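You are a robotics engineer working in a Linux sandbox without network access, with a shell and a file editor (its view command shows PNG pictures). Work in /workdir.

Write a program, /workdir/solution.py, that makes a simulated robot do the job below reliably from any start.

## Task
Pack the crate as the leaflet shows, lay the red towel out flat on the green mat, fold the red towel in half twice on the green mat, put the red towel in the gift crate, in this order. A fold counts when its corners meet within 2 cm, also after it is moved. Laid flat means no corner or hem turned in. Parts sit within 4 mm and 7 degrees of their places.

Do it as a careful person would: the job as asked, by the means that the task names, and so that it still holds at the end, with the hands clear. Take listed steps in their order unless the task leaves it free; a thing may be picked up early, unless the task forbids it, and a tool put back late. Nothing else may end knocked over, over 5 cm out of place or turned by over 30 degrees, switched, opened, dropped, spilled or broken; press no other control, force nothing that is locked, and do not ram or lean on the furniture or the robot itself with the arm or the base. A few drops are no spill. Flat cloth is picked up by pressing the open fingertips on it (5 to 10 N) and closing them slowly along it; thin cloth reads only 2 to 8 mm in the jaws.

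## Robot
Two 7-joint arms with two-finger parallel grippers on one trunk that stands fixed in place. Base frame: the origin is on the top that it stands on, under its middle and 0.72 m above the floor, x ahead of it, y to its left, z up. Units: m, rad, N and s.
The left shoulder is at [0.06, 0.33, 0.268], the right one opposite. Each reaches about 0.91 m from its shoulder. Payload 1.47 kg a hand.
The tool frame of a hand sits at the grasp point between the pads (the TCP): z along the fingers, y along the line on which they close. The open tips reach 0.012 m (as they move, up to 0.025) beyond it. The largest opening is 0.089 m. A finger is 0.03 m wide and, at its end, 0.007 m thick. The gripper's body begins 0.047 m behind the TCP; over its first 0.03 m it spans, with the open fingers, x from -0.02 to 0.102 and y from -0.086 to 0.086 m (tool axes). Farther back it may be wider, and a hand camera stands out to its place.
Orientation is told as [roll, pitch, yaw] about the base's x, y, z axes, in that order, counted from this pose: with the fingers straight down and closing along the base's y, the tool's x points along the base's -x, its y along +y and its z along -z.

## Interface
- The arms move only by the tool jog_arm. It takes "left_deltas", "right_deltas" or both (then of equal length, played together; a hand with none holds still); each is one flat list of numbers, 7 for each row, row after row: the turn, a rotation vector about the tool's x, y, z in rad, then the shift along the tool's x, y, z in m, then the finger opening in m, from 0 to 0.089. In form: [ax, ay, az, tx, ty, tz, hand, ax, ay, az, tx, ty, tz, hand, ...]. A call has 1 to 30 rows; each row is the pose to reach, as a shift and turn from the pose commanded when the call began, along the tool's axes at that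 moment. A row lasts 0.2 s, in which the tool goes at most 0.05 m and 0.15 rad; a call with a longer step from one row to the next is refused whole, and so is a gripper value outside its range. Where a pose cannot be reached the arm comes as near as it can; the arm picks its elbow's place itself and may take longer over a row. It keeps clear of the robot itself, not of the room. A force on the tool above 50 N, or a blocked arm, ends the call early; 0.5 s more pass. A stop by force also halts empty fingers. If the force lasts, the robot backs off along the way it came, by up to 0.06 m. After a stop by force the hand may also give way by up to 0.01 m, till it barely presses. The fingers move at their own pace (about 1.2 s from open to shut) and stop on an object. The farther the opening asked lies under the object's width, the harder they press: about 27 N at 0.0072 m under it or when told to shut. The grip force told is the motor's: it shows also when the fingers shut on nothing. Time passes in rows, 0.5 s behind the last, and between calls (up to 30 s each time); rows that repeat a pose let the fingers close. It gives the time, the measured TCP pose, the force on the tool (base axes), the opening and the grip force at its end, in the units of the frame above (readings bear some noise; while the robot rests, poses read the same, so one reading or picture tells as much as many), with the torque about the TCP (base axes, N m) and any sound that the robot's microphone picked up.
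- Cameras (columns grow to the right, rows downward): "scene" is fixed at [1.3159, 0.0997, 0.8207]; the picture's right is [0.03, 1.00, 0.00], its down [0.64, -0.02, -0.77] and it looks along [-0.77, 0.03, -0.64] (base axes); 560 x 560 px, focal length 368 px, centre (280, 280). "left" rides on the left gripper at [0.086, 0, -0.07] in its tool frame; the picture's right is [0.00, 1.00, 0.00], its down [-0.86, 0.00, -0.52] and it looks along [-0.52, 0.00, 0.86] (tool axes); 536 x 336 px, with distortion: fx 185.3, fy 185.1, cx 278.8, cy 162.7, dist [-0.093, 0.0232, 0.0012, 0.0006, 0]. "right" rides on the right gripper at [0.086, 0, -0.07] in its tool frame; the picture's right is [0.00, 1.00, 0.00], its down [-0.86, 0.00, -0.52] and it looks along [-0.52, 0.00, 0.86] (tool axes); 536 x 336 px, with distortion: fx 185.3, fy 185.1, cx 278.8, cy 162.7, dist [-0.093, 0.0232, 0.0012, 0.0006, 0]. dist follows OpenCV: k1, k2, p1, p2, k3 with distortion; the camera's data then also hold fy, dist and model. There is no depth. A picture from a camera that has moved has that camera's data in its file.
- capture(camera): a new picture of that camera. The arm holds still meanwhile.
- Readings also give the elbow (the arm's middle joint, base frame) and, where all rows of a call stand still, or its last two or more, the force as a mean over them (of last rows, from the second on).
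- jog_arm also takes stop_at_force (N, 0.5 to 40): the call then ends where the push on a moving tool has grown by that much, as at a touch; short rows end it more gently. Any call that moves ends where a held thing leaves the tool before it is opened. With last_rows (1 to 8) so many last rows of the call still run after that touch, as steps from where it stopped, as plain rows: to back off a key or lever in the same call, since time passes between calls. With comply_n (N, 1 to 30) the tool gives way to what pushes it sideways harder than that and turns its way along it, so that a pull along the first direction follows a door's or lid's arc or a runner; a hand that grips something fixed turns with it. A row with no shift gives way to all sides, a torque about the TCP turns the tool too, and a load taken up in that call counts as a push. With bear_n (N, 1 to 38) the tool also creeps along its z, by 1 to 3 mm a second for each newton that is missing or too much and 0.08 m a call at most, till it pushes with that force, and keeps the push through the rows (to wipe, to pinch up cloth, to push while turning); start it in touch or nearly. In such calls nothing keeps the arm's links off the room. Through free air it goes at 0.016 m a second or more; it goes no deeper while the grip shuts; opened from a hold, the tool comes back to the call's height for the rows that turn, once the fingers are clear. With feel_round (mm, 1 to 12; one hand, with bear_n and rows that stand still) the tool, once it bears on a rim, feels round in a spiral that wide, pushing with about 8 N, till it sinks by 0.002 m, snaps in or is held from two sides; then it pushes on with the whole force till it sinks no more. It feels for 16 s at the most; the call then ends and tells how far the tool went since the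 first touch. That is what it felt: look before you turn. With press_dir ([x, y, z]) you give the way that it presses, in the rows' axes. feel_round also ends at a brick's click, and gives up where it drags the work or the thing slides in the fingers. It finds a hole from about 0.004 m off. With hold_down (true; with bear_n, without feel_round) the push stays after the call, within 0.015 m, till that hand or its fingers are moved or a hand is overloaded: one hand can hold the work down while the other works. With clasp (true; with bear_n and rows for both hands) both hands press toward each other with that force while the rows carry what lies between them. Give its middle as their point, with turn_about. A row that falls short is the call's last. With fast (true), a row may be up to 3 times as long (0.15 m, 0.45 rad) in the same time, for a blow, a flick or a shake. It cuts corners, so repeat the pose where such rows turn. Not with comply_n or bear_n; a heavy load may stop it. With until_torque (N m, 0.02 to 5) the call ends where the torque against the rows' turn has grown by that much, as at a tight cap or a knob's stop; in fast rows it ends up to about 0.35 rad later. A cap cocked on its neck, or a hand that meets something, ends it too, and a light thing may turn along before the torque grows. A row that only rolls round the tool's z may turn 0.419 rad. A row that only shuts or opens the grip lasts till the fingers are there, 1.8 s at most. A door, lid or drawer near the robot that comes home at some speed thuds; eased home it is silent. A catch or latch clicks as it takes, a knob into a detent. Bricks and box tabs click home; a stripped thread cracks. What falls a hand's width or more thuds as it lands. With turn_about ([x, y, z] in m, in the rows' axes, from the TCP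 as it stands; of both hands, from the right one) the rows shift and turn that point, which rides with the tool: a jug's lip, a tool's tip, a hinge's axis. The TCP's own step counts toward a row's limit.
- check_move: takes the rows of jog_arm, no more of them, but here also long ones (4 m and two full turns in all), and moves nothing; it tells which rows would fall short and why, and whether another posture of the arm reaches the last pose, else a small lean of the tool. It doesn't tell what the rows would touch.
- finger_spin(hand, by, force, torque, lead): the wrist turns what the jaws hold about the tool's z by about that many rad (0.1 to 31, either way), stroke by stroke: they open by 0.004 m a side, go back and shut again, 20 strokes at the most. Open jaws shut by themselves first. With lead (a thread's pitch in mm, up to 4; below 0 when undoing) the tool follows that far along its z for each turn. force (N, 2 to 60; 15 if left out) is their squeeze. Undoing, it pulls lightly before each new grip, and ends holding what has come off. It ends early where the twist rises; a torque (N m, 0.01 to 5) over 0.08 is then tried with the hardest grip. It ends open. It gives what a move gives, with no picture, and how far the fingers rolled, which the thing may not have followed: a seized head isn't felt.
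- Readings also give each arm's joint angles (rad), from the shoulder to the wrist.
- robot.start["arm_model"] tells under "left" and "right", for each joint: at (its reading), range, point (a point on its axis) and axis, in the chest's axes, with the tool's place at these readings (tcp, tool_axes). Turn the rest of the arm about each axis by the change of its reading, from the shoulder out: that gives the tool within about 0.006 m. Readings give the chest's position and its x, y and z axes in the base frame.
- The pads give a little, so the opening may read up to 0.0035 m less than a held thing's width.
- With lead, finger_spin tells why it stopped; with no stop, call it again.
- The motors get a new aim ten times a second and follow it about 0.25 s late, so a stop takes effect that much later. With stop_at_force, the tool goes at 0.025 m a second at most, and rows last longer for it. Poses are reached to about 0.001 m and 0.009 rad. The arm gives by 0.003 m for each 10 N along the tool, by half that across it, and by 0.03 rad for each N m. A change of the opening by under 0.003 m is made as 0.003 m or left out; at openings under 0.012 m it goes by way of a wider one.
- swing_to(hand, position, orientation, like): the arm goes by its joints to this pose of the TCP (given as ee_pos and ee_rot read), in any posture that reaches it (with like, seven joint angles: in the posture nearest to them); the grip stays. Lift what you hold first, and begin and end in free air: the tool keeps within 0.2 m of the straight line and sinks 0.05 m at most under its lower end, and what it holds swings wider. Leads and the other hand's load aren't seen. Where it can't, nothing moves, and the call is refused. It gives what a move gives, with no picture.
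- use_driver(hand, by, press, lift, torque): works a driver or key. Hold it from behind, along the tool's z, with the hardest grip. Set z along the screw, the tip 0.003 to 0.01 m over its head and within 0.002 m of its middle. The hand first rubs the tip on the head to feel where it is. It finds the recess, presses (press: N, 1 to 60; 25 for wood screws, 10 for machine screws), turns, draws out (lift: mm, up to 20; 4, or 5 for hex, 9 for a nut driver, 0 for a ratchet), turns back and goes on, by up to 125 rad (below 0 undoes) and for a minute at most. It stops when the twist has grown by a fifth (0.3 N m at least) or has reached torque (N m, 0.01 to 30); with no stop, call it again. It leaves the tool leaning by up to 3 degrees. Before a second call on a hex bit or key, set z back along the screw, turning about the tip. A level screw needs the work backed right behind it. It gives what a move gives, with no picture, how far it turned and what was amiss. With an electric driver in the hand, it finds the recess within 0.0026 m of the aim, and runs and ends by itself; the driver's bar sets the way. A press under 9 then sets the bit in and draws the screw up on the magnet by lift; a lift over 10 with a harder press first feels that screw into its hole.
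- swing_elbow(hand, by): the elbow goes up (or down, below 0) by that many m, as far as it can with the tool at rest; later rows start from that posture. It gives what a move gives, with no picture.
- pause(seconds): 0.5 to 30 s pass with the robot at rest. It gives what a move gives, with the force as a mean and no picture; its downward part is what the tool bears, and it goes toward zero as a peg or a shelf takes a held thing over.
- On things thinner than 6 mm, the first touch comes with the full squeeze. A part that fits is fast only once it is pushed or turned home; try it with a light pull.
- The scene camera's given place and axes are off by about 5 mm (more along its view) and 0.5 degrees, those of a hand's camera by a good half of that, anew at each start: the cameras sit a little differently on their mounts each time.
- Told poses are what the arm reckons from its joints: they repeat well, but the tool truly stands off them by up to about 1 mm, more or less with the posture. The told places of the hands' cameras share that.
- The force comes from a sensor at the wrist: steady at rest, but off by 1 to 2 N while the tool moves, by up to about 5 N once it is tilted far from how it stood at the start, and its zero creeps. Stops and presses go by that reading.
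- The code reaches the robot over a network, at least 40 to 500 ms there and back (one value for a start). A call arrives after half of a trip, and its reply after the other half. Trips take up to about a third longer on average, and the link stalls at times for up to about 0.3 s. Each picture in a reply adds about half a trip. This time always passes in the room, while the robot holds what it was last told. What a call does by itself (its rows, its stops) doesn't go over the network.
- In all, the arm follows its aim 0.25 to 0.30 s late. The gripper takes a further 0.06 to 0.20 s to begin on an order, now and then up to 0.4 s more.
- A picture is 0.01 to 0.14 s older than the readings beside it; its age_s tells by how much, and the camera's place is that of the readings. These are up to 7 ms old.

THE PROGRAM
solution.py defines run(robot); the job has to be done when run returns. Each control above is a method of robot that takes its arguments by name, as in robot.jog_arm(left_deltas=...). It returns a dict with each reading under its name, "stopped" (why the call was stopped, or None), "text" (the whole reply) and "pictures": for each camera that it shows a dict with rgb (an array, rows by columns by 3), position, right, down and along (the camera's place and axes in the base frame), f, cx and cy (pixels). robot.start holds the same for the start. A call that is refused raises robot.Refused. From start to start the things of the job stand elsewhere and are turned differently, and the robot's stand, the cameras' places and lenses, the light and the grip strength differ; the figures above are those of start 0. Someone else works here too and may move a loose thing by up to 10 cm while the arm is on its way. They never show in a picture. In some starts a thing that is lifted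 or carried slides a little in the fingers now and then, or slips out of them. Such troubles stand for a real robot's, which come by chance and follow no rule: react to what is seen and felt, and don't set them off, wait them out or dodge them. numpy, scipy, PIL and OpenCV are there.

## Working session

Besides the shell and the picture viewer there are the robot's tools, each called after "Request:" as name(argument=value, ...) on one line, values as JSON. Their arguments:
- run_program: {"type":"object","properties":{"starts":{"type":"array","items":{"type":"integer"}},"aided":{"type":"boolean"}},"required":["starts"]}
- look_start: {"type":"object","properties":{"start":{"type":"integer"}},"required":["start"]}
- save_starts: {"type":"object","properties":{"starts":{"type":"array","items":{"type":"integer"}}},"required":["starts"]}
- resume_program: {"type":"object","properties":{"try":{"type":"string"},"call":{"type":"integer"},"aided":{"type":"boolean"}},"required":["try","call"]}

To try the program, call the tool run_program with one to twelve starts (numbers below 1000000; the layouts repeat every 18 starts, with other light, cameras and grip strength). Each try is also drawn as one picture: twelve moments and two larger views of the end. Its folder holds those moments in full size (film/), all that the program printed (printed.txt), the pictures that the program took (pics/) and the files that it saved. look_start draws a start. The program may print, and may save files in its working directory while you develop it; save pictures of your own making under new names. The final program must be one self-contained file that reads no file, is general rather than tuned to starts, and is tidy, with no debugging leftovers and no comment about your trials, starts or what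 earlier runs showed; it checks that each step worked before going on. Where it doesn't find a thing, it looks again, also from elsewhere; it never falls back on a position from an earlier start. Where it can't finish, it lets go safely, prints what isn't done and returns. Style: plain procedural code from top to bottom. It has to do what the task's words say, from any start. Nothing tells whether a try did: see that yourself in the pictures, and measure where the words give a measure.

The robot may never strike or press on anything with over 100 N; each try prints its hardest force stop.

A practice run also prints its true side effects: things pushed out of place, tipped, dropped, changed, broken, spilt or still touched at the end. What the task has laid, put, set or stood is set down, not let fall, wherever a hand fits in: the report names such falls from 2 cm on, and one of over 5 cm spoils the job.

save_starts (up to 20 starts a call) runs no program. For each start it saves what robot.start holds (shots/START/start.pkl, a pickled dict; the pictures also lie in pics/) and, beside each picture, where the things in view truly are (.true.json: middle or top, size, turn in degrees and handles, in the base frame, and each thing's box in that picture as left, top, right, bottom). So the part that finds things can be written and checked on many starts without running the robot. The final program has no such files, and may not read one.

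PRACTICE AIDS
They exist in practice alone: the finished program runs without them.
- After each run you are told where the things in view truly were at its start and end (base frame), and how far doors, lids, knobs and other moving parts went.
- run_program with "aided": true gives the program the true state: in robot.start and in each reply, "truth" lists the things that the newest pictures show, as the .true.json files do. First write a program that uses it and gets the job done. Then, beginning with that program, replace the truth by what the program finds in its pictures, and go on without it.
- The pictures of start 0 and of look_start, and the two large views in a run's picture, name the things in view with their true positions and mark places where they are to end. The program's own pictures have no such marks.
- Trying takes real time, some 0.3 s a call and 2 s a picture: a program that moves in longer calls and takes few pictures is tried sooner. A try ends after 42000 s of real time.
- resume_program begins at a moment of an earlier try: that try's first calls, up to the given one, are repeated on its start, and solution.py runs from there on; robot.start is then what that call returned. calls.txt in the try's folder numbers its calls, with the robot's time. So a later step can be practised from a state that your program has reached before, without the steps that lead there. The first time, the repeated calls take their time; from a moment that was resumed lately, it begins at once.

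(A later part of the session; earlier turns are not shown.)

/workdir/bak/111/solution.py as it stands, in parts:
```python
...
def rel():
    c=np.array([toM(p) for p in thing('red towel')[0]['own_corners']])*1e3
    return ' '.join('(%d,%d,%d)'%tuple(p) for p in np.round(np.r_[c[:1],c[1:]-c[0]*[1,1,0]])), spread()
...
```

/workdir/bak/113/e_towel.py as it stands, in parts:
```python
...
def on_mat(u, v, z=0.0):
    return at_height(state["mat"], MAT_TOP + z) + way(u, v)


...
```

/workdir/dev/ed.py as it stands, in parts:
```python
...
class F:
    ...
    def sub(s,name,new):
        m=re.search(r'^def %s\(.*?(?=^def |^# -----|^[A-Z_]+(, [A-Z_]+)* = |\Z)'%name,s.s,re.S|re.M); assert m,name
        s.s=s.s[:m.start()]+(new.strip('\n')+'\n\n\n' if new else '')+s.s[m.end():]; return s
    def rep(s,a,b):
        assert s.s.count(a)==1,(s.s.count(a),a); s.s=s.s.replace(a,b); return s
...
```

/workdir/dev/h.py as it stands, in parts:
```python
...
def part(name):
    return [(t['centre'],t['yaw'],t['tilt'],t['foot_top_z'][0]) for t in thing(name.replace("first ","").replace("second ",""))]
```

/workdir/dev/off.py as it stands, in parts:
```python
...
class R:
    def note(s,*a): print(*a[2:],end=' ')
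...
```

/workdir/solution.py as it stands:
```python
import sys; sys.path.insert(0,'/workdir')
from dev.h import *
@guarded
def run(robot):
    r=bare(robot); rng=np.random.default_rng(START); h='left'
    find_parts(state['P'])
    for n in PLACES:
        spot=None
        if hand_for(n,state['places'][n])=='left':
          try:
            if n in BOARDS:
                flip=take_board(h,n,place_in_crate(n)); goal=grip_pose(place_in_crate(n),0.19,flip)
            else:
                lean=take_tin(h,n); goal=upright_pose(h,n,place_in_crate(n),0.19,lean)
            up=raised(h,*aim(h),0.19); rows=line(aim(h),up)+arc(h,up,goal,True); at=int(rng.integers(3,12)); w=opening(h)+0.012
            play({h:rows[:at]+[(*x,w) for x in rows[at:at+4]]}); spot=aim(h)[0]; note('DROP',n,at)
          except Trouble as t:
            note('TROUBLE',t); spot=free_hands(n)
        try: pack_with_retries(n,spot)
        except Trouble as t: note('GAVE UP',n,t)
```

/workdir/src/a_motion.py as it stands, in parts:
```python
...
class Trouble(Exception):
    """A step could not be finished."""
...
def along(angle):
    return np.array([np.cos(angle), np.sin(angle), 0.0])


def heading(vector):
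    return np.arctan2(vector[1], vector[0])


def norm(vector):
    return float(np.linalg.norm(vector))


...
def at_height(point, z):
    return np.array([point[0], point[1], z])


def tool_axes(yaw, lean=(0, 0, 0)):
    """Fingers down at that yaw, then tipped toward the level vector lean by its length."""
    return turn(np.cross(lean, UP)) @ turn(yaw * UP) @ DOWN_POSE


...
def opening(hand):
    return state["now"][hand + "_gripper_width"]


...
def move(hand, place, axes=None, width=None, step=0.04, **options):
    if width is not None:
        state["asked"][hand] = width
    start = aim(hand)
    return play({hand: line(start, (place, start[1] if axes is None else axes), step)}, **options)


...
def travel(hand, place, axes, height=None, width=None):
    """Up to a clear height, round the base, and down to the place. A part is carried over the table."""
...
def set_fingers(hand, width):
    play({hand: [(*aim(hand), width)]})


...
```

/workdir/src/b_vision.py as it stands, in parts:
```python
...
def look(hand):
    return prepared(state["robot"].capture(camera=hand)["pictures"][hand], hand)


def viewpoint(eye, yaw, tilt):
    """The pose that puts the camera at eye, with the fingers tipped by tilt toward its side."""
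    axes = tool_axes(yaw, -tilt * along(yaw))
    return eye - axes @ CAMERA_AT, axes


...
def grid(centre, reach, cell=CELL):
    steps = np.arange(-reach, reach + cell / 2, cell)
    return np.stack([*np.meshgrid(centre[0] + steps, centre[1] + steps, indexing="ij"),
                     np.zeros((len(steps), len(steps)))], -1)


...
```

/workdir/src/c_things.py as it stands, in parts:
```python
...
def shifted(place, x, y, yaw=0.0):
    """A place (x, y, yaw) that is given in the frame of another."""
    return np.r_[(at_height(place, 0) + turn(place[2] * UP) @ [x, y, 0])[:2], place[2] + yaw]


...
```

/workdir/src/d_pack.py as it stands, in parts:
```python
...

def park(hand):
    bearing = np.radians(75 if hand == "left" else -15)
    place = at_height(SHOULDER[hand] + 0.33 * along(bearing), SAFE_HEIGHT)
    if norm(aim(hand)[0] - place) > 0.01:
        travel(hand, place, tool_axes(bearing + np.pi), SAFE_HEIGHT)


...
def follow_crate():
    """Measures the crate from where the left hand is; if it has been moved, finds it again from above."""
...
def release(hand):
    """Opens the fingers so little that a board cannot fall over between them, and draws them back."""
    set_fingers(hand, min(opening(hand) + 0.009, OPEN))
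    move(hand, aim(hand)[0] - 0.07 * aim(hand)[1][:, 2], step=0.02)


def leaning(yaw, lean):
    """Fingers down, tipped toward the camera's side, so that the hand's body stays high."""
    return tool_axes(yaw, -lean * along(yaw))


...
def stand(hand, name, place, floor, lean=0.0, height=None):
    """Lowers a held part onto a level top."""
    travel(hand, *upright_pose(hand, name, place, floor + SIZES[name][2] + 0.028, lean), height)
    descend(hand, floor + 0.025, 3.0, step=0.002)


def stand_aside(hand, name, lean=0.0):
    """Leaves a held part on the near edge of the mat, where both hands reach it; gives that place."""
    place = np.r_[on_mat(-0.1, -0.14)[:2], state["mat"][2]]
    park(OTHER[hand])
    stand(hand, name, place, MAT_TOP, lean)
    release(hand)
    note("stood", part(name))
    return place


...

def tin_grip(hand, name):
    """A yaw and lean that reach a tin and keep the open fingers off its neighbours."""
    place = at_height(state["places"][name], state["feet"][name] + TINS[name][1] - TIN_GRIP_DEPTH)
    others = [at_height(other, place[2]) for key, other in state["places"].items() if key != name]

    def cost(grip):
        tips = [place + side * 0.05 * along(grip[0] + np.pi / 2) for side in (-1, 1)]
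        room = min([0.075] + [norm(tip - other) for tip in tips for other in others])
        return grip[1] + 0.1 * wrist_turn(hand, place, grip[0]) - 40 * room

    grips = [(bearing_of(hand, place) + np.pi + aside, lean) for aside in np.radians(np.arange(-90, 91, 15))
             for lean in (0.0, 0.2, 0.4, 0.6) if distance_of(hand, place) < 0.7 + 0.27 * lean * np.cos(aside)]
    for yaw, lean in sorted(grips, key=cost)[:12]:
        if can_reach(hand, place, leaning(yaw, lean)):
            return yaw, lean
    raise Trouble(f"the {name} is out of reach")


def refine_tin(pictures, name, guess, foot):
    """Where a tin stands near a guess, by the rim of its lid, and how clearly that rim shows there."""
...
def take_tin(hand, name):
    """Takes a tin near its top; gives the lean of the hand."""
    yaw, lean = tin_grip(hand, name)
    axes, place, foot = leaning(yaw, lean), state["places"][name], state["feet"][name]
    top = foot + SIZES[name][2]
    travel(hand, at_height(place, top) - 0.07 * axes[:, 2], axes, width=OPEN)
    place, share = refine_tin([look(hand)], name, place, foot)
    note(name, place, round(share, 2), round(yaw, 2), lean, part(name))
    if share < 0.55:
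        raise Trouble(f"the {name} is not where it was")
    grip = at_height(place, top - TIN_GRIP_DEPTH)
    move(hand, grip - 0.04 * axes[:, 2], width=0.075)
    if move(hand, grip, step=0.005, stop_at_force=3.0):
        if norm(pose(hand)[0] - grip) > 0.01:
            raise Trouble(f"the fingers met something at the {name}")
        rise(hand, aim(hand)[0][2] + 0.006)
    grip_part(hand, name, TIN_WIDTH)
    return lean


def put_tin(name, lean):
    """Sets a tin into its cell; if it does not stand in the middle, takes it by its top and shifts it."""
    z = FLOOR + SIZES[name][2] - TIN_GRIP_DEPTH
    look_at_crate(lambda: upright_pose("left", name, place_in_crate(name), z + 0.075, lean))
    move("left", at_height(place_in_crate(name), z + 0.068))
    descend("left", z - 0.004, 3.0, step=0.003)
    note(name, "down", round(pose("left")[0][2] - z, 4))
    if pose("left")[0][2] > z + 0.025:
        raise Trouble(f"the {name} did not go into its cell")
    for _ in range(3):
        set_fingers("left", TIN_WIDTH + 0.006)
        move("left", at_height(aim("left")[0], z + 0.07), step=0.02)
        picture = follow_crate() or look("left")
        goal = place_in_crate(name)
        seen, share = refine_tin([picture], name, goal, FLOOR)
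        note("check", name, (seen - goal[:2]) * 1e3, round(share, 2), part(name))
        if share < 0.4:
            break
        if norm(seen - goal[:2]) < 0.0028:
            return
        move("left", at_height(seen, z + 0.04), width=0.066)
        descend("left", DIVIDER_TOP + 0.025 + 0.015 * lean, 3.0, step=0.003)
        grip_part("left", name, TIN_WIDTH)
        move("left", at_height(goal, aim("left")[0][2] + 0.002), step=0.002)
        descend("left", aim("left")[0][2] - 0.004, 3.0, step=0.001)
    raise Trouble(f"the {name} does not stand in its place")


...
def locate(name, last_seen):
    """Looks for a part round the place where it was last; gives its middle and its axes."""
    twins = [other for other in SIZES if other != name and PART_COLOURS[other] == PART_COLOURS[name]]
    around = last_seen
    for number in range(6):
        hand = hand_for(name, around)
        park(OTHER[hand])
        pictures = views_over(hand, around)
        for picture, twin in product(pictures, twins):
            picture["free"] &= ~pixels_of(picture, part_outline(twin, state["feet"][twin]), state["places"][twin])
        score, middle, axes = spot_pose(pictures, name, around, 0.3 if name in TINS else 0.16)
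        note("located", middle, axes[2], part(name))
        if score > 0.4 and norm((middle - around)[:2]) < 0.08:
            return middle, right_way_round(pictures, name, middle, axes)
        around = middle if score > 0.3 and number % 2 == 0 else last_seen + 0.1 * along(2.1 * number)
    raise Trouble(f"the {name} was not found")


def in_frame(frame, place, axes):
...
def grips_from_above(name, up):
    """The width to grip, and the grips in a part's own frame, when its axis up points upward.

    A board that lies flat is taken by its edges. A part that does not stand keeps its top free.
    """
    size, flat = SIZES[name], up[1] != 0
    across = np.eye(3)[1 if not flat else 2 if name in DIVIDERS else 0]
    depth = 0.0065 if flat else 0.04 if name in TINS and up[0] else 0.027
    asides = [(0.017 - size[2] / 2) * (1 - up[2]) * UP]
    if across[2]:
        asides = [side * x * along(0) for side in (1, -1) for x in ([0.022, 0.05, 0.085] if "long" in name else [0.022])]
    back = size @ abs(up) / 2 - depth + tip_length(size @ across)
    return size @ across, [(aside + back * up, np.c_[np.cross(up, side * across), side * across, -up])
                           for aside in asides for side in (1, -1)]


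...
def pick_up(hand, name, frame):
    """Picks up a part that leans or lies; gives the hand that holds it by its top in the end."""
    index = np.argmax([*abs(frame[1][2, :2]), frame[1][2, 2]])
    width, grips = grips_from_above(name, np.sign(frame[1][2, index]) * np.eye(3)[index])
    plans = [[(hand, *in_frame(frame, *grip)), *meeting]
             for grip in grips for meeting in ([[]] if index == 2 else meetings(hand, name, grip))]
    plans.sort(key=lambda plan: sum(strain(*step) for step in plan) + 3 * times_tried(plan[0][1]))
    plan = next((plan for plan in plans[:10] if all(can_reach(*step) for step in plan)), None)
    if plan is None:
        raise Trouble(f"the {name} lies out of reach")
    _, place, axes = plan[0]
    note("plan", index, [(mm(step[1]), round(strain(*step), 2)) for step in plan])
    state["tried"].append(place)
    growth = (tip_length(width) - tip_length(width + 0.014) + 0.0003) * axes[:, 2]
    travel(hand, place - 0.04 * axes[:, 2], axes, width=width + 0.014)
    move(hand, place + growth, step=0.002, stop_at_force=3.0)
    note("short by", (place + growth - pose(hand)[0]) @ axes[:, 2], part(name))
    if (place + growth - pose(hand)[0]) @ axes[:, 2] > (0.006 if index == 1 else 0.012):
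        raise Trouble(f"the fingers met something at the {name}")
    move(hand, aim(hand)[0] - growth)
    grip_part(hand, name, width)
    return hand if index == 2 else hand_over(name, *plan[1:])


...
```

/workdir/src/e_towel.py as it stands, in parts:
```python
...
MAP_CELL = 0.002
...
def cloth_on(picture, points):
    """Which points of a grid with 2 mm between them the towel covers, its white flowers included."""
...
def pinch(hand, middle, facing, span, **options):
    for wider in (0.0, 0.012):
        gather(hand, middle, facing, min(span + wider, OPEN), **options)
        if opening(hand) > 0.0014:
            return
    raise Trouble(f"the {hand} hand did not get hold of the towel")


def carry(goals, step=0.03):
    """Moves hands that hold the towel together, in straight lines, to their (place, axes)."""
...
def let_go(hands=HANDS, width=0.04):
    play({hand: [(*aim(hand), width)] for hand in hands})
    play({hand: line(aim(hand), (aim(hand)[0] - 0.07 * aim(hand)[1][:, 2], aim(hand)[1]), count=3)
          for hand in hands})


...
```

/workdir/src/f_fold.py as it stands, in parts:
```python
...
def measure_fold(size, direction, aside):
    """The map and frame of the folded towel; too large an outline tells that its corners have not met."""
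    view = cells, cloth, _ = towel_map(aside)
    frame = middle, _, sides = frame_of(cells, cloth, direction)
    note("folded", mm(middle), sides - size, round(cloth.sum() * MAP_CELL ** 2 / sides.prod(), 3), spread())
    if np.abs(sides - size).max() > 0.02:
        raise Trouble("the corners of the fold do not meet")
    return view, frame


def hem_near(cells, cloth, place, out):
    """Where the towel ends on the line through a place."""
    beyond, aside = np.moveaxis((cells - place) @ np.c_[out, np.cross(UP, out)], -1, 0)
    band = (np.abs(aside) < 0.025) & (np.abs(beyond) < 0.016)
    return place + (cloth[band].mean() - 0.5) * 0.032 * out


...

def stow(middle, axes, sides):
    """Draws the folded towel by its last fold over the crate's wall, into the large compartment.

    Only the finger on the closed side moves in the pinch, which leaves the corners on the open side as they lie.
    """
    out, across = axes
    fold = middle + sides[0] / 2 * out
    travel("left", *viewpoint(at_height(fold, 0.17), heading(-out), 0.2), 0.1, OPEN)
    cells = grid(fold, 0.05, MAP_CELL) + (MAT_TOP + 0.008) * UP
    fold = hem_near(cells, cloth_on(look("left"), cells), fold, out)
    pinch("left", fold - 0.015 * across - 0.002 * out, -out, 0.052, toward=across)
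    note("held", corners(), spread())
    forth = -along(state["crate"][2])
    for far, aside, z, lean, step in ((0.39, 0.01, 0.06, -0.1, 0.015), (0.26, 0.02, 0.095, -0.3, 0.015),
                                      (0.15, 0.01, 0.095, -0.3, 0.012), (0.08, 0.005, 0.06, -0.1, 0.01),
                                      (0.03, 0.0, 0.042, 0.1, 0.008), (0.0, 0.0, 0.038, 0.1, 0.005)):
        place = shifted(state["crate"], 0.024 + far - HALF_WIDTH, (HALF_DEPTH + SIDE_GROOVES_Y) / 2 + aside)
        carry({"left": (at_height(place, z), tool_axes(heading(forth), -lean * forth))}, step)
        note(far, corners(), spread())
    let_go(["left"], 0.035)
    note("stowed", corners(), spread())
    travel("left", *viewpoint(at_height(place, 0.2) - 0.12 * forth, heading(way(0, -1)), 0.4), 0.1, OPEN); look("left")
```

```bash
cd /workdir && sed -n 300,600p src/e_towel.py
```

```text
ROUNDS = 3
HANGING_END = 0.44   # the height at which the right hand takes the end of the hanging towel


def pointing(hand):
    """The way that a hand points when it holds the towel in the air."""
    return heading(state["hanging"] - SHOULDER[hand]) - (1.0 if hand == "left" else 0.0)


def level_hand(hand, lean=1.4):
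    return tool_axes(pointing(hand) + np.pi, lean * along(pointing(hand)))


def hanging_tips(picture, top):
    """The towel's points that seem to hang farthest from top, taken to lie in the upright plane under it."""
    eye = camera(picture)[0]
    across = np.cross(UP, unit(at_height(top - eye, 0)))
    plane = (top + np.arange(-0.2, 0.2, MAP_CELL)[:, None] * across
             - np.arange(0, 0.65, MAP_CELL)[:, None, None] * UP)
    cloth = cloth_on(picture, plane)
    if cloth.sum() < 200 or plane[cloth][:, 2].max() < eye[2] - 0.05:
        return []
    apart = np.linalg.norm(plane - top, axis=-1) * cloth
    tips = (apart == ndimage.maximum_filter(apart, 11)) & (apart > apart.max() - 0.05)
    return list(plane[tips][np.argsort(-apart[tips])])


def matched_point(pictures, seen):
    """Moves a point along the last picture's line of sight to where all show the same pattern round it."""
    eye = camera(pictures[-1])[0]
    offsets = grid((0, 0), 0.04, MAP_CELL).reshape(-1, 3)
    patch = seen + offsets[:, :1] * np.cross(UP, unit(seen - eye)) + offsets[:, 1:2] * UP
    scales = np.arange(0.45, 1.55, 0.01)
    patches = eye + scales[:, None, None] * (patch - eye)
    reds = [sample(cv2.GaussianBlur(coloured(picture, "red") * 1.0, (0, 0), 2.5), project(picture, patches))
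            for picture in pictures]
    weights = np.exp(-(offsets ** 2).sum(1) / (2 * 0.016 ** 2))
    unlike = sum((red - reds[-1]) ** 2 @ weights for red in reds[:-1])
    return eye + scales[np.argmin(unlike)] * (seen - eye)


def lowest_corner():
    """Lowers the hanging towel till its end is in front of the right hand, and finds that corner."""
    ahead, aside = along(pointing("right")), along(pointing("right") + np.pi / 2)
    view = at_height(state["hanging"], HANGING_END) - 0.17 * ahead
    travel("right", view, level_hand("right"), 0.0, OPEN)
    for _ in range(4):
        tips = hanging_tips(look("right"), pose("left")[0])
        down = min(tips[0][2] - HANGING_END if tips else 0.12, aim("left")[0][2] - HANGING_END - 0.2)
        if down < 0.025:
            break
        carry({"left": (aim("left")[0] - down * UP, aim("left")[1])}, step=0.015)
    top, pictures = pose("left")[0], []
    for side in (-0.05, 0.05, 0.0):
        move("right", view + side * aside)
        pictures.append(look("right"))
    tips = hanging_tips(pictures[-1], top)
    if not tips:
        raise Trouble("the towel does not hang from the hand")
    return max((matched_point(pictures, tip) for tip in tips), key=lambda tip: norm(tip - top))


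def take_lowest():
    """Takes the lowest corner of the towel that the left hand holds up; gives the length between."""
    for _ in range(3):
        state["now"] = state["robot"].pause(seconds=2.0)
        tip = lowest_corner()
        length = norm(pose("left")[0] - tip)
        note("lowest", mm(tip), length, corners())
        if length < 0.28:
            raise Trouble("the towel hangs in a bunch")
        grip = tip + 0.012 * UP
        lean = np.interp(grip[2], [0.33, 0.41, 0.5], [1.1, 1.4, 1.6])     # keeps the wrist above the leaflet
        before = grip - 0.09 * along(pointing("right"))
        move("right", before, level_hand("right", lean))
        move("right", grip, step=0.02)
        shut_on_cloth("right")
        if holds_cloth("right"):
            return length
        move("right", before, width=OPEN)
    raise Trouble("the hanging corner was missed")


def pinch_corner(hand, tip, inward):
    """Takes a corner by its two hems. The left camera looks away from its base, the right one at the cloth."""
    facing = inward * np.sign(inward @ (tip - SHOULDER[hand])) if hand == "left" else inward
    pinch(hand, tip + TIP_DEPTH * inward, facing, 0.075, above=0.07)


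def take_free_corner(cells, cloth, picture):
    """The left hand takes the point of the outline that is most like a corner lying alone on the mat."""
    pictures, middle = [picture, towel_map(0.12)[2]], cells[cloth].mean(0)

    def doubt(corner):
        tip, inward, misfit = corner
        return (height_at(tip + 0.012 * inward, pictures) + 0.07 * misfit - 0.1 * norm(tip - middle)
                + 0.01 * times_tried(tip))

    free = [corner for corner in right_angles(cells, cloth) if can_pinch("left", corner[0] + TIP_DEPTH * corner[1])]
    if not free:
        nearest = min(cells[cv2.erode(cloth.astype(np.uint8), disc(5)) > 0], key=lambda cell: norm(cell - on_mat(0, 0.05)))
        free = [(nearest, unit(middle - on_mat(0, 0.05)), 1.0)]
    tip, inward, _ = min(free, key=doubt)
    state["tried"].append(tip)
    pinch_corner("left", tip, inward)


def lay_down(right, direction, length, drop, last=0.0):
    """Trails the towel, which hangs down by drop, toward the robot, till right is only last away."""
    back = np.cross(direction, UP)
    for far, z, step in ((drop, drop + 0.1, 0.03), (drop, drop, 0.02), (last + 0.05, last + 0.065, 0.02),
                         (last, 0.038, 0.012)):
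        hold_out(at_height(right + far * back, z), direction, length, step)
    note("laid", corners())


def lay_by_diagonal(view):
    """Hangs the towel up by a corner, takes the lowest one too, and lays it down doubled between them.

    The right hand keeps its corner.
    """
    slant = way(0.64, 0.77)
    take_free_corner(*view)
    travel("left", at_height(state["hanging"], 0.87), level_hand("left", 1.55), 0.5)
    length = take_lowest()
    hold_out(on_mat(-0.28, -0.07, 0.38), slant, max(length - 0.07, 0.25), facings=(-slant, slant))
    lay_down(on_mat(-0.125, -0.22), slant, tighten() - 0.022, 0.22)
    let_go(["left"], 0.05)
    back_off("left")


def arms_clear(right, left):
    """Whether the right hand gets to its place without coming under the left arm."""
    arm = at_height(left - SHOULDER["left"], 0)
    out = at_height(right - SHOULDER["left"], 0)
    return norm(out - np.clip(out @ arm / (arm @ arm), 0, 1) * arm) > 0.15 and np.cross(out, arm)[2] > 0


def open_hem(cells, cloth, picture):
    """The ends, right and left, of the best long hem that no other layer covers, and the way across it."""
    flowers, corners_seen = flowers_on(cells, cloth, picture), right_angles(cells, cloth)
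    ends = {hand: [end for end in corners_seen if can_pinch(hand, end[0] + TIP_DEPTH * end[1])
                   and times_tried(end[0]) < 2] for hand in HANDS}
    if holds_cloth("right"):
        held = at_height(aim("right")[0], cells[0, 0, 2])
        ends["right"] = [end for end in ends["right"] if norm(end[0] - held) > 0.1] + [(held, way(0.3, 0.95), None)]
    best, least = None, 0.5
    for right, left in product(ends["right"], ends["left"]):
        length, hem = norm(left[0] - right[0]), unit(left[0] - right[0])
        if 0.29 < length < 0.41 and min(right[1] @ hem, -left[1] @ hem) > 0.3 and arms_clear(right[0], left[0]):
            across = np.cross(UP, hem) * np.sign(np.cross(hem, right[1] + left[1])[2])
            share = row_share(flowers, right[0], left[0], across)
            far = ((right[0] + left[0]) / 2 - on_mat(0, 0)) @ way(-0.5, 0.87)
            doubt = 0.7 * (1 - share) + left[2] + (right[2] or 0.13) + 1.5 * max(0, 0.375 - length) - 0.8 * far
            note("pair", mm(right[0]), mm(left[0]), round(share, 2), round(doubt, 2)) if share > 0.5 else 0
            if share > 0.65 and doubt < least:
                best, least = (right, left, across), doubt
    return best


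def lay_by_hem(right, left, across):
    """Hangs the towel up by a long hem and lays it down, which leaves the other long hem flat and free.

    Taken by such a flat hem, it is laid in its place on the mat; else askew, where both hands reach.
    """
    length, hem = norm(left[0] - right[0]), unit(left[0] - right[0])
    flat = length > TOWEL[0] - 0.016 and max(left[2], right[2] or 1.0) < 0.15 and abs(left[1] @ right[1]) < 0.4
    note("hem", mm(right[0]), mm(left[0]), flat)
    state["tried"] += [left[0]]
    if holds_cloth("right") and right[2]:
        let_go(["right"])
    for hand, (tip, inward, misfit), side in (("left", left, -1), ("right", right, 1)):
        if flat:
            pinch(hand, tip + 0.017 * side * hem + 0.014 * across, side * hem, 0.04)
        elif misfit:
            pinch_corner(hand, tip, inward)
    carry({hand: (at_height(aim(hand)[0], 0.2), aim(hand)[1]) for hand in HANDS})
    state["tried"] = []
    if flat:
        hold_out(on_mat(-0.19, -0.02, 0.36), way(0.93, 0.37), length - 0.048)
        length = tighten(0.005) - 0.001
        lay_down(on_mat(-0.008 - length / 2, -0.075), way(1, 0.03), length, 0.258)
    else:
        hold_out(on_mat(-0.2, -0.06, 0.43), way(0.75, 0.66), length - 0.05)
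        lay_down(on_mat(-0.1, -0.215), way(0.93, 0.37), tighten() - 0.01, 0.255, 0.09)
    let_go(width=0.05)
    back_off("left")
    stand_by("right")


def smooth_corner(hand, corner, inward, facing):
    """Strokes a corner's tip outward with the shut fingers and pats it down."""
    axes = reaching(hand, at_height(corner, 0.03), facing)
    lowest = 0.007 * abs(axes[2, 1]) + 0.015 * abs(axes[2, 0])

    def above(depth, gap):
        return at_height(corner + depth * inward, MAT_TOP + lowest + gap) - tip_length(0) * axes[:, 2]

    approach(hand, above(0.13, 0.06), axes, 0.0)
    move(hand, above(0.11, 0.005), step=0.015)
    move(hand, above(0.008, 0.004), step=0.01)
    descend(hand, above(0, -0.008)[2], 3.0, step=0.001)
    move(hand, aim(hand)[0] - 0.06 * axes[:, 2])
    note("smoothed", hand, mm(corner), corners())


def smooth_near_corners(cells, cloth):
    middle, axes, _ = frame_of(cells, cloth)
    far = np.percentile(cells[cloth] @ axes[1], 98.5) + 0.004
    for hand, side in (("left", 1), ("right", -1)):
        corner = middle + side * (TOWEL[0] / 2 - 0.008) * axes[0] + (far - TOWEL[1] - middle @ axes[1]) * axes[1]
        inward = unit(axes[1] - 0.3 * side * axes[0])
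        while norm((corner - SHOULDER[hand])[:2]) < 0.09:
            corner = corner + 0.002 * inward
        smooth_corner(hand, corner, inward, axes[1])
        back_off(hand)
    stand_by("right")


def corner_gaps(cells, cloth):
    """How much is missing from each corner of the towel's outline: near left, near right, far left, far right."""
    middle, axes, sides = frame_of(cells, cloth)
    gaps = []
    for signs in np.array([[1, -1], [-1, -1], [1, 1], [-1, 1]]):
        out = signs * ((cells[cloth] - middle) @ axes.T) - sides / 2
        out = out[(out > -0.06).all(1)]
        gaps.append((out.max(0).sum() - out.sum(1).max()) / 2 ** 0.5 if len(out) else 1.0)
    return np.array(gaps)


def spread_out(cells, cloth, short):
    """Whether the towel lies on the mat as a rectangle that lacks no more than short of its length and width."""
    middle, _, sides = frame_of(cells, cloth)
    full = cloth.sum() * MAP_CELL ** 2 / sides.prod()
    if full > 0.9: note("spread", mm(middle), sides, round(full, 3), corner_gaps(cells, cloth))
    extent = np.abs((cells[cloth] - on_mat(0, 0)) @ np.c_[way(1, 0), way(0, 1)]).max(0)
    return (sides > TOWEL - short).all() and full > 0.95 and (extent < np.array(MAT_SIZE) / 2 + 0.015).all()


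def lay_out():
    """Goes on spreading the towel till it lies flat; gives its map."""
    smoothed, troubled = 0, False
    for _ in range(ROUNDS):
        try:
            if troubled:
                put_down()
            troubled, held = False, holds_cloth("right")
            view = cells, cloth, _ = towel_map(0.03 if held else 0.0)
            if not held and spread_out(cells, cloth, np.array([0.02, 0.04])):
                if spread_out(cells, cloth, 0.018) and corner_gaps(cells, cloth).max() < 0.011:
                    return cells, cloth
                if smoothed < 2:
                    smoothed += 1
                    smooth_near_corners(cells, cloth)
                    continue
            smoothed, hem = 0, open_hem(*view)
            if hem:
                lay_by_hem(*hem)
            elif held:
                put_down()
            else:
                lay_by_diagonal(view)
        except Trouble as trouble:
            print("Once more:", trouble)
            note("TROUBLE", trouble, corners())
            troubled = True
    raise Trouble("the towel could not be laid flat")
```

```bash
cd /workdir && ls runs | tail -40 | tr '\n' ' '; echo; cat pk.py; for r in 107 108 109 110 111; do echo == $r; grep -h '^#' runs/${r}_start13/log.txt 2>/dev/null | cut -c1-200; done; ls bak
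```

```text
092_start13 093_start13 094_start13 095_start13 096_start13 097_start13 098_start13 099_start13 100_start13 101_start13 102_start13 103_start13 104_start13 105_start13 106_start13 107_start13 108_start13 109_start13 110_start13 111_start13 112_start100 112_start101 112_start102 112_start103 112_start104 112_start105 112_start106 112_start107 112_start108 112_start109 112_start110 112_start115 113_start120 113_start121 113_start122 113_start123 113_start124 113_start125 114_start126 114_start133 
"condensed packing log: python pk.py RUN"
import sys,re,glob
for d in sorted(glob.glob(f'runs/{sys.argv[1]}_start*')):
    L=open(d+'/log.txt').read().split('\n'); out=[]; n=0
    real=sum(int(x) for l in L for x in re.findall(r't=[\d.]+ \((\d+)\)',l))
    for l in L:
        if l.startswith('# foot'): n+=1; last=l.split()[2]
        elif l.startswith('# IN'): out.append(f"{l.split()[2][:2]}:{n}"); n=0
        elif l.startswith('# regripped'): out.append(f"RG({n},{last})"); n=0
        elif l.startswith('# check'): m=re.search(r'\[(.*?)\] ([\d.]+)',l); out.append('<'+','.join('%.0f'%float(x) for x in m[1].split())+'|'+m[2]+'>')
        elif l.startswith('# TROUBLE'): out.append('T')
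        elif l.startswith(('# FAILED','# PACKED')): out.append(l[2:60])
    print(d[-3:],real,' '.join(out))
== 107
# variant gather('left',seen-0.022*far,-out,0.06,toward=far); note('held',rel()); drag(P1)
# gathered left (24,-14,0) 0.002 27.8
# held ('(-148,89,1) (3,8,6) (-6,8,3) (-8,6,2)', 12)
# 0.39 ('(-105,73,1) (2,9,6) (-8,4,3) (-10,1,3)', 15) 0.002
# 0.26 ('(38,107,1) (4,8,6) (-7,6,4) (-9,4,3)', 15) 0.002
# 0.15 ('(148,118,1) (9,8,6) (-8,6,3) (-10,4,2)', 20) 0.002
# 0.06 ('(239,140,32) (13,7,49) (-9,4,35) (-10,3,33)', 28) 0.002
# 0.01 ('(289,131,4) (11,1,9) (-12,-1,7) (-13,0,5)', 24) 0.002
# -0.045 ('(341,120,4) (13,2,9) (-12,-2,7) (-13,-1,5)', 27) 0.002
# 0.0 ('(339,120,4) (13,2,9) (-12,-2,7) (-13,-1,5)', 27) 0.002
# 0.0 ('(337,119,4) (12,2,9) (-13,-3,7) (-13,-2,5)', 26) 0.002
# stowed ('(337,120,4) (13,1,9) (-13,-2,7) (-14,-1,5)', 27)
== 108
# variant gather('left',B-0.028*bis,-bis,OPEN); note('held',rel()); look('left'); drag(P1)
# gathered left (15,58,0) 0.0048 28.8
# held ('(-122,100,1) (11,13,5) (11,14,1) (8,12,1)', 18)
# 0.1 ('(-22,114,1) (13,11,5) (13,12,1) (9,11,1)', 18) 0.0048
# 0.21 ('(116,115,1) (18,7,4) (16,11,1) (11,11,1)', 20) 0.0048
# 0.32 ('(223,119,2) (11,11,16) (13,13,10) (9,11,7)', 21) 0.0048
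# 0.41 ('(297,120,5) (18,8,6) (17,13,3) (8,10,5)', 21) 0.0048
# 0.46 ('(325,123,3) (16,18,5) (11,19,3) (4,13,4)', 24) 0.0048
# 0.473 ('(327,124,3) (9,22,5) (6,21,3) (1,13,4)', 24) 0.0048
# stowed ('(321,123,4) (12,26,7) (10,25,3) (-1,13,6)', 29)
== 109
# variant gather('left',B-0.018*far-0.01*out,-out,0.055,toward=-far); note('held',rel()); look('left'); drag(P1,-0.6)
# gathered left (25,58,0) 0.0104 25.9
# held ('(-130,99,1) (1,14,6) (-4,13,2) (-6,11,2)', 15)
# 0.1 ('(-42,127,1) (3,13,5) (-4,12,2) (-6,11,1)', 14) 0.01
# 0.21 ('(93,132,1) (7,10,5) (-4,12,2) (-6,11,1)', 14) 0.01
# 0.32 ('(202,132,1) (4,9,6) (-6,11,2) (-8,10,1)', 13) 0.01
# 0.41 ('(281,137,5) (6,5,10) (-7,10,14) (-11,7,13)', 18) 0.01
# 0.46 ('(298,136,3) (6,8,9) (-9,8,5) (-13,5,4)', 20) 0.0104
# 0.473 ('(300,133,3) (3,10,9) (-11,6,4) (-15,2,3)', 20) 0.0104
# stowed ('(300,133,3) (1,10,9) (-11,6,4) (-15,2,3)', 19)
== 110
# variant gather('left',B-0.01*far-0.016*out,far,0.052,toward=-out); note('held',rel()); look('left'); drag(P2,-1.57)
# gathered left (20,67,0) 0.0064 22.0
# held ('(-148,89,1) (-4,9,5) (-6,9,3) (-8,7,2)', 11)
# 0.1 ('(-63,94,2) (30,13,4) (6,13,4) (4,11,3)', 32) 0.0064
# 0.2 ('(56,84,1) (29,12,3) (5,12,3) (3,11,3)', 31) 0.0064
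# 0.3 ('(149,80,1) (30,13,4) (6,13,3) (3,11,2)', 32) 0.0064
# 0.39 ('(243,83,9) (8,16,47) (-10,11,23) (-11,10,20)', 42) 0.0064
# 0.445 ('(274,98,4) (25,15,7) (1,9,7) (-1,8,6)', 29) 0.0064
# 0.46 ('(282,101,3) (21,19,7) (-1,9,7) (-2,8,5)', 28) 0.0064
# stowed ('(282,101,3) (21,19,7) (-1,10,7) (-2,8,5)', 28)
== 111
# variant gather('left',B-0.018*far-0.014*out,-out,0.055,toward=-far); note('held',rel()); look('left'); drag(P3,-0.4)
# gathered left (21,59,0) 0.012 20.5
# held ('(-146,91,1) (9,15,5) (0,13,3) (-3,11,2)', 18)
# 0.2 ('(64,122,1) (19,9,7) (1,11,3) (-1,10,2)', 22) 0.012
# 0.32 ('(190,128,1) (21,8,7) (3,11,3) (-1,11,2)', 23) 0.012
# 0.455 ('(293,141,3) (24,11,7) (-1,8,6) (-6,5,6)', 31) 0.0124
# 0.473 ('(293,134,3) (19,18,7) (-4,8,6) (-8,4,6)', 30) 0.0124
# stowed ('(293,134,3) (18,17,7) (-4,8,6) (-8,4,6)', 29)
071
074
077
085
091
097
098
111
113
```

```bash
cd /workdir && mkdir -p bak/114 && cp src/*.py bak/114/ && cat dev/ed.py && python - <<'E'
import sys; sys.path.insert(0,'dev')
from ed import F
with F('d_pack.py') as f:
    f.sub('park','''def park(hand):
    bearing, distance = (1.31, 0.46) if hand == "left" else (-0.26, 0.33)
    place = at_height(SHOULDER[hand] + distance * along(bearing), SAFE_HEIGHT)
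    if norm(aim(hand)[0] - place) > 0.01:
        travel(hand, place, tool_axes(bearing + np.pi), SAFE_HEIGHT)
''')
    f.sub('release','''def release(hand, play=0.009):
    """Opens the fingers so little that a board cannot fall over between them, and draws them back."""
    set_fingers(hand, min(opening(hand) + play, OPEN))
    move(hand, aim(hand)[0] - 0.07 * aim(hand)[1][:, 2], step=2 * play)
'''.replace('play','slack'))
    f.sub('stand_aside','''def stand_aside(hand, name, lean=0.0):
    """Leaves a held part on the near edge of the mat, where both hands reach it; gives that place."""
    place = np.r_[on_mat(-0.1, -0.14)[:2], state["mat"][2] + (name not in DIVIDERS) * np.pi / 2]
    park(OTHER[hand])
    stand(hand, name, place, MAT_TOP, lean)
    release(hand, 0.0045 if name in BOARDS else 0.009)
    note("stood", part(name))
    return place
''')
    f.rep('''    if share < 0.55:
        raise Trouble(f"the {name} is not where it was")
    grip =''','''    if share < CLEAR_RIM:
        raise Trouble(f"the {name} is not where it was")
    grip =''')
    f.rep('''        if share < 0.4:
            break''','''        if share < CLEAR_RIM:
            break''')
    f.rep('''def tin_grip(hand, name):''','''CLEAR_RIM = 0.62      # how clearly the rim of an upright tin's lid shows at least


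def tin_grip(hand, name):''')
    f.rep('''        note("located", middle, axes[2], part(name))
''','''        note("located", middle, axes[2], part(name))
        if name in TINS and abs(axes[2, 2]) > 0.9:
            place, rim = refine_tin(pictures, name, middle, MAT_TOP)
            note("rim", place, round(rim, 2))
            if rim > CLEAR_RIM:
                return at_height(place, MAT_TOP + SIZES[name][2] / 2), np.eye(3)
''')
    f.rep('''    asides = [(0.017 - size[2] / 2) * (1 - up[2]) * UP]
''','''    asides = [(0.017 - size[2] / 2) * (1 - up[2]) * UP + x * up[2] * along(0)
              for x in ([0.0, 0.03, -0.03] if "long" in name else [0.0])]
''')
    f.rep("> (0.006 if index == 1 else 0.012):","> (0.012, 0.006, 0.018)[index]:")
with F('e_towel.py') as f:
    f.rep('ROUNDS = 3','ROUNDS = 14')
    f.rep('''                    return cells, cloth
                if smoothed''','''                    return view
                if smoothed''')
with F('f_fold.py') as f:
    f.sub('stow','''def stow(middle, axes, sides):
    """Draws the folded towel over the crate's wall into the large compartment.

    It is held where the long hems run round the last fold: drawn by these, the corners stay together.
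    """
    out, far = axes
    corner = middle + sides / 2 @ axes
    travel("left", *viewpoint(at_height(corner, 0.17) - 0.03 * far, heading(-out), 0.2), 0.1, OPEN)
    picture = follow_crate() or look("left")
    cells = grid(corner, 0.12, MAP_CELL) + (MAT_TOP + 0.008) * UP
    cloth = cloth_on(picture, cells)
    seen = hem_near(cells, cloth, corner - 0.05 * far, out) + 0.05 * far
    seen = hem_near(cells, cloth, seen - 0.04 * out, far) + 0.04 * out
    note("corner", mm(corner), mm(seen))
    pinch("left", seen - 0.02 * far - 0.008 * out, -out, 0.055, toward=-far)
    note("held", rel())
    for x, y, z, yaw, lean, step in ((0.285, 0.026, 0.063, -0.4, -0.1, 0.015), (0.175, 0.021, 0.103, -0.45, -0.25, 0.015),
                                     (0.065, 0.021, 0.103, -0.45, -0.25, 0.012), (-0.025, 0.036, 0.088, -0.3, -0.2, 0.01),
                                     (-0.075, 0.066, 0.063, 0.0, 0.0, 0.008), (-0.088, 0.104, 0.041, 0.18, 0.1, 0.006)):
        place = shifted(state["crate"], x, y, np.pi - yaw)
        carry({"left": (at_height(place, z), leaning(place[2], lean))}, step)
        note(x, rel(), opening("left"))
    let_go(["left"], opening("left") + 0.012)
    note("stowed", rel())
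''')
E
grep -n "def rel" -r bak/111 runs/109_start13/*.py solution.py 2>/dev/null; ls runs/109_start13; ls bak/111
```

```text
"tiny editor for src/: replace whole functions or strings"
import re
class F:
    def __init__(s,p): s.p='/workdir/src/'+p; s.s=open(s.p).read()
    def sub(s,name,new):
        m=re.search(r'^def %s\(.*?(?=^def |^# -----|^[A-Z_]+(, [A-Z_]+)* = |\Z)'%name,s.s,re.S|re.M); assert m,name
        s.s=s.s[:m.start()]+(new.strip('\n')+'\n\n\n' if new else '')+s.s[m.end():]; return s
    def rep(s,a,b):
        assert s.s.count(a)==1,(s.s.count(a),a); s.s=s.s.replace(a,b); return s
    def __enter__(s): return s
    def __exit__(s,t,*a):
        if t is None: open(s.p,'w').write(s.s.rstrip('\n')+'\n')
bak/111/solution.py:3:def rel():
runs/109_start13/solution.py:3:def rel():
calls.txt
film.png
log.txt
printed.txt
solution.py
a_motion.py
b_vision.py
c_things.py
d_pack.py
e_towel.py
f_fold.py
h.py
solution.py
```

```bash
cd /workdir && cat runs/109_start13/solution.py; cat runs/100_start13/solution.py; grep '^#' runs/100_start13/log.txt | cut -c1-220; cat runs/079_start13/solution.py
```

```text
import sys; sys.path.insert(0,'/workdir')
from dev.h import *
def rel():
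    c=np.array([toM(p) for p in thing('red towel')[0]['own_corners']])*1e3
    return ' '.join('(%d,%d,%d)'%tuple(p) for p in np.round(np.r_[c[:1],c[1:]-c[0]*[1,1,0]])), spread()
def drag(path,more=0.0):
    for k,(u, v, z, yaw, lean, step) in enumerate(path):
        forth=way(np.cos(yaw+more),np.sin(yaw+more))
        carry({"left": (M(u,v,z-0.003), tool_axes(heading(forth), -lean * forth))}, step)
        note(u, rel(), opening('left'))
        if k in (2,4): state['robot'].capture(camera='scene')
    let_go(["left"], 0.022)
    note("stowed", rel())
    travel("left", *viewpoint(M(0.36,0.065,0.2), heading(way(0, -1)), 0.4), 0.1, OPEN); look("left")
P1=((0.10,0.05,0.06,0.2,-0.1,0.015),(0.21,0.045,0.10,0.15,-0.25,0.015),(0.32,0.045,0.10,0.15,-0.25,0.012),(0.41,0.06,0.085,0.3,-0.2,0.01),
    (0.46,0.09,0.06,0.6,0,0.008),(0.473,0.128,0.038,0.78,0.1,0.006))
@guarded
def run(robot):
    r=resumed(robot)
    seen=M(0.027,0.008); out=way(0.987,-0.16); far=np.cross(out,UP); B=seen+0.067*far; bis=unit(out+far)
    exec(variant())
import sys; sys.path.insert(0,'/workdir')
from dev.h import *
@guarded
def run(robot):
    r=resumed(robot)
    stow(*fold_again(*fold_once(towel_map())))
# map ('(184,156,1) (-214,161,1) (-209,-110,12) (180,-113,11)', 0.99, 0.015)
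# gathered left (161,23,0) 0.0024 28.1
# gathered right (-193,27,0) 0.0024 28.1
# drape 0.12 0.14 ('(171,140,1) (-221,107,2) (-224,69,2) (173,81,1)', 0.27, 0.132)
# drape 0.17 0.19 ('(164,163,49) (-230,155,57) (-227,134,50) (167,147,47)', 0.18, 0.183)
# towel ('(164,163,49) (-230,155,57) (-227,134,50) (167,147,47)', 0.18, 0.183)
# drape 0.175 0.16 ('(163,168,19) (-231,161,27) (-228,141,20) (166,152,17)', 0.17, 0.154)
# drape 0.11 0.115 ('(163,164,10) (-226,136,1) (-220,114,1) (164,146,1)', 0.33, 0.108)
# towel ('(163,165,11) (-226,136,1) (-220,114,1) (164,146,1)', 0.33, 0.108)
# drape 0.035 0.04 ('(173,127,2) (-223,112,3) (-221,114,1) (174,124,1)', 0.48, 0.032)
# drape 0.0 0.036 ('(176,86,2) (-220,76,3) (-219,76,1) (177,83,1)', 0.48, 0.028)
# map ('(176,86,2) (-219,76,3) (-218,77,1) (177,83,1)', 0.51, 0.011)
# folded (-20,19,0) [-0.0011 -0.0028] 0.988 396
# strip [-1.3 -0.8 -0.6 -0.5 -0.4 -0.2 -0.1 -0.1 -0.   0.5  0.6  0.6]
# drawn ('(173,85,2) (-216,76,3) (-218,77,1) (177,83,1)', 0.51, 0.017)
# map ('(173,85,2) (-216,76,3) (-218,77,1) (177,83,1)', 0.51, 0.017)
# folded (-20,18,0) [-0.0013 -0.0045] 0.993 395
# strip [7.1 7.7 7.9 8.3 8.4 8.5 8.6 8.9 8.9 9.1 9.3 9.7]
# hem (-21,86,0) (-21,89,0)
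# gathered left (-21,73,0) 0.004 28.4
# tent ('(153,98,2) (-192,93,3) (-194,94,1) (156,97,1)', 0.46, 0.06)
# under 12.308762
# gathered right (-19,-31,0) 0.004 28.5
# drape 0.13 0.17 ('(-46,77,3) (-188,86,3) (-187,87,1) (-42,76,1)', 0.17, 0.182)
# drape 0.225 0.25 ('(-198,106,52) (-231,105,50) (-212,105,45) (-210,107,42)', 0.08, 0.261)
# towel ('(-197,106,52) (-228,103,49) (-211,103,45) (-208,106,42)', 0.08, 0.261)
# drape 0.23 0.22 ('(-204,107,22) (-234,105,20) (-217,105,15) (-214,108,12)', 0.07, 0.231)
# drape 0.165 0.17 ('(-170,98,6) (-219,102,1) (-205,107,1) (-200,105,1)', 0.1, 0.182)
# towel ('(-170,98,6) (-219,102,1) (-205,107,1) (-200,105,1)', 0.1, 0.182)
# drape 0.035 0.042 ('(-167,95,1) (-190,100,3) (-187,103,3) (-187,100,1)', 0.22, 0.056)
# drape 0.0 0.038 ('(-148,89,1) (-158,95,5) (-155,98,3) (-157,96,2)', 0.23, 0.051)
# map ('(-148,89,1) (-158,95,5) (-155,98,3) (-157,96,2)', 0.25, 0.032)
# folded (-67,23,0) [ 0.0053 -0.0054] 0.996 12
# gathered left (14,10,0) 0.002 28.1
# held ('(-148,88,1) (-142,98,6) (-154,98,3) (-156,95,2)', 0.23, 0.049) 15
# 0.36 ('(-66,73,1) (-57,86,6) (-74,78,3) (-76,76,2)', 0.23, 0.071) 22
# 0.24 ('(81,100,1) (95,111,6) (74,107,3) (71,105,2)', 0.21, 0.101) 25
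# 0.15 ('(166,105,1) (181,116,6) (158,113,3) (156,111,2)', 0.22, 0.106) 26
# 0.07 ('(238,124,30) (255,137,48) (228,134,31) (226,132,29)', 0.23, 0.082) 35
# 0.015 ('(274,119,11) (293,127,10) (269,122,28) (267,120,28)', 0.25, 0.048) 32
# 0.0 ('(287,117,3) (308,126,9) (275,121,6) (272,120,4)', 0.25, 0.041) 37
# stowed ('(287,117,3) (308,126,10) (275,121,6) (272,120,4)', 0.27, 0.045) 37
import sys; sys.path.insert(0,'/workdir')
from dev.h import *
@guarded
def run(robot):
    r=resumed(robot)
    f=frame_of(*lay_out()); note('FLAT',corners())
    stow(*fold_again(*fold_once(*f)))
```

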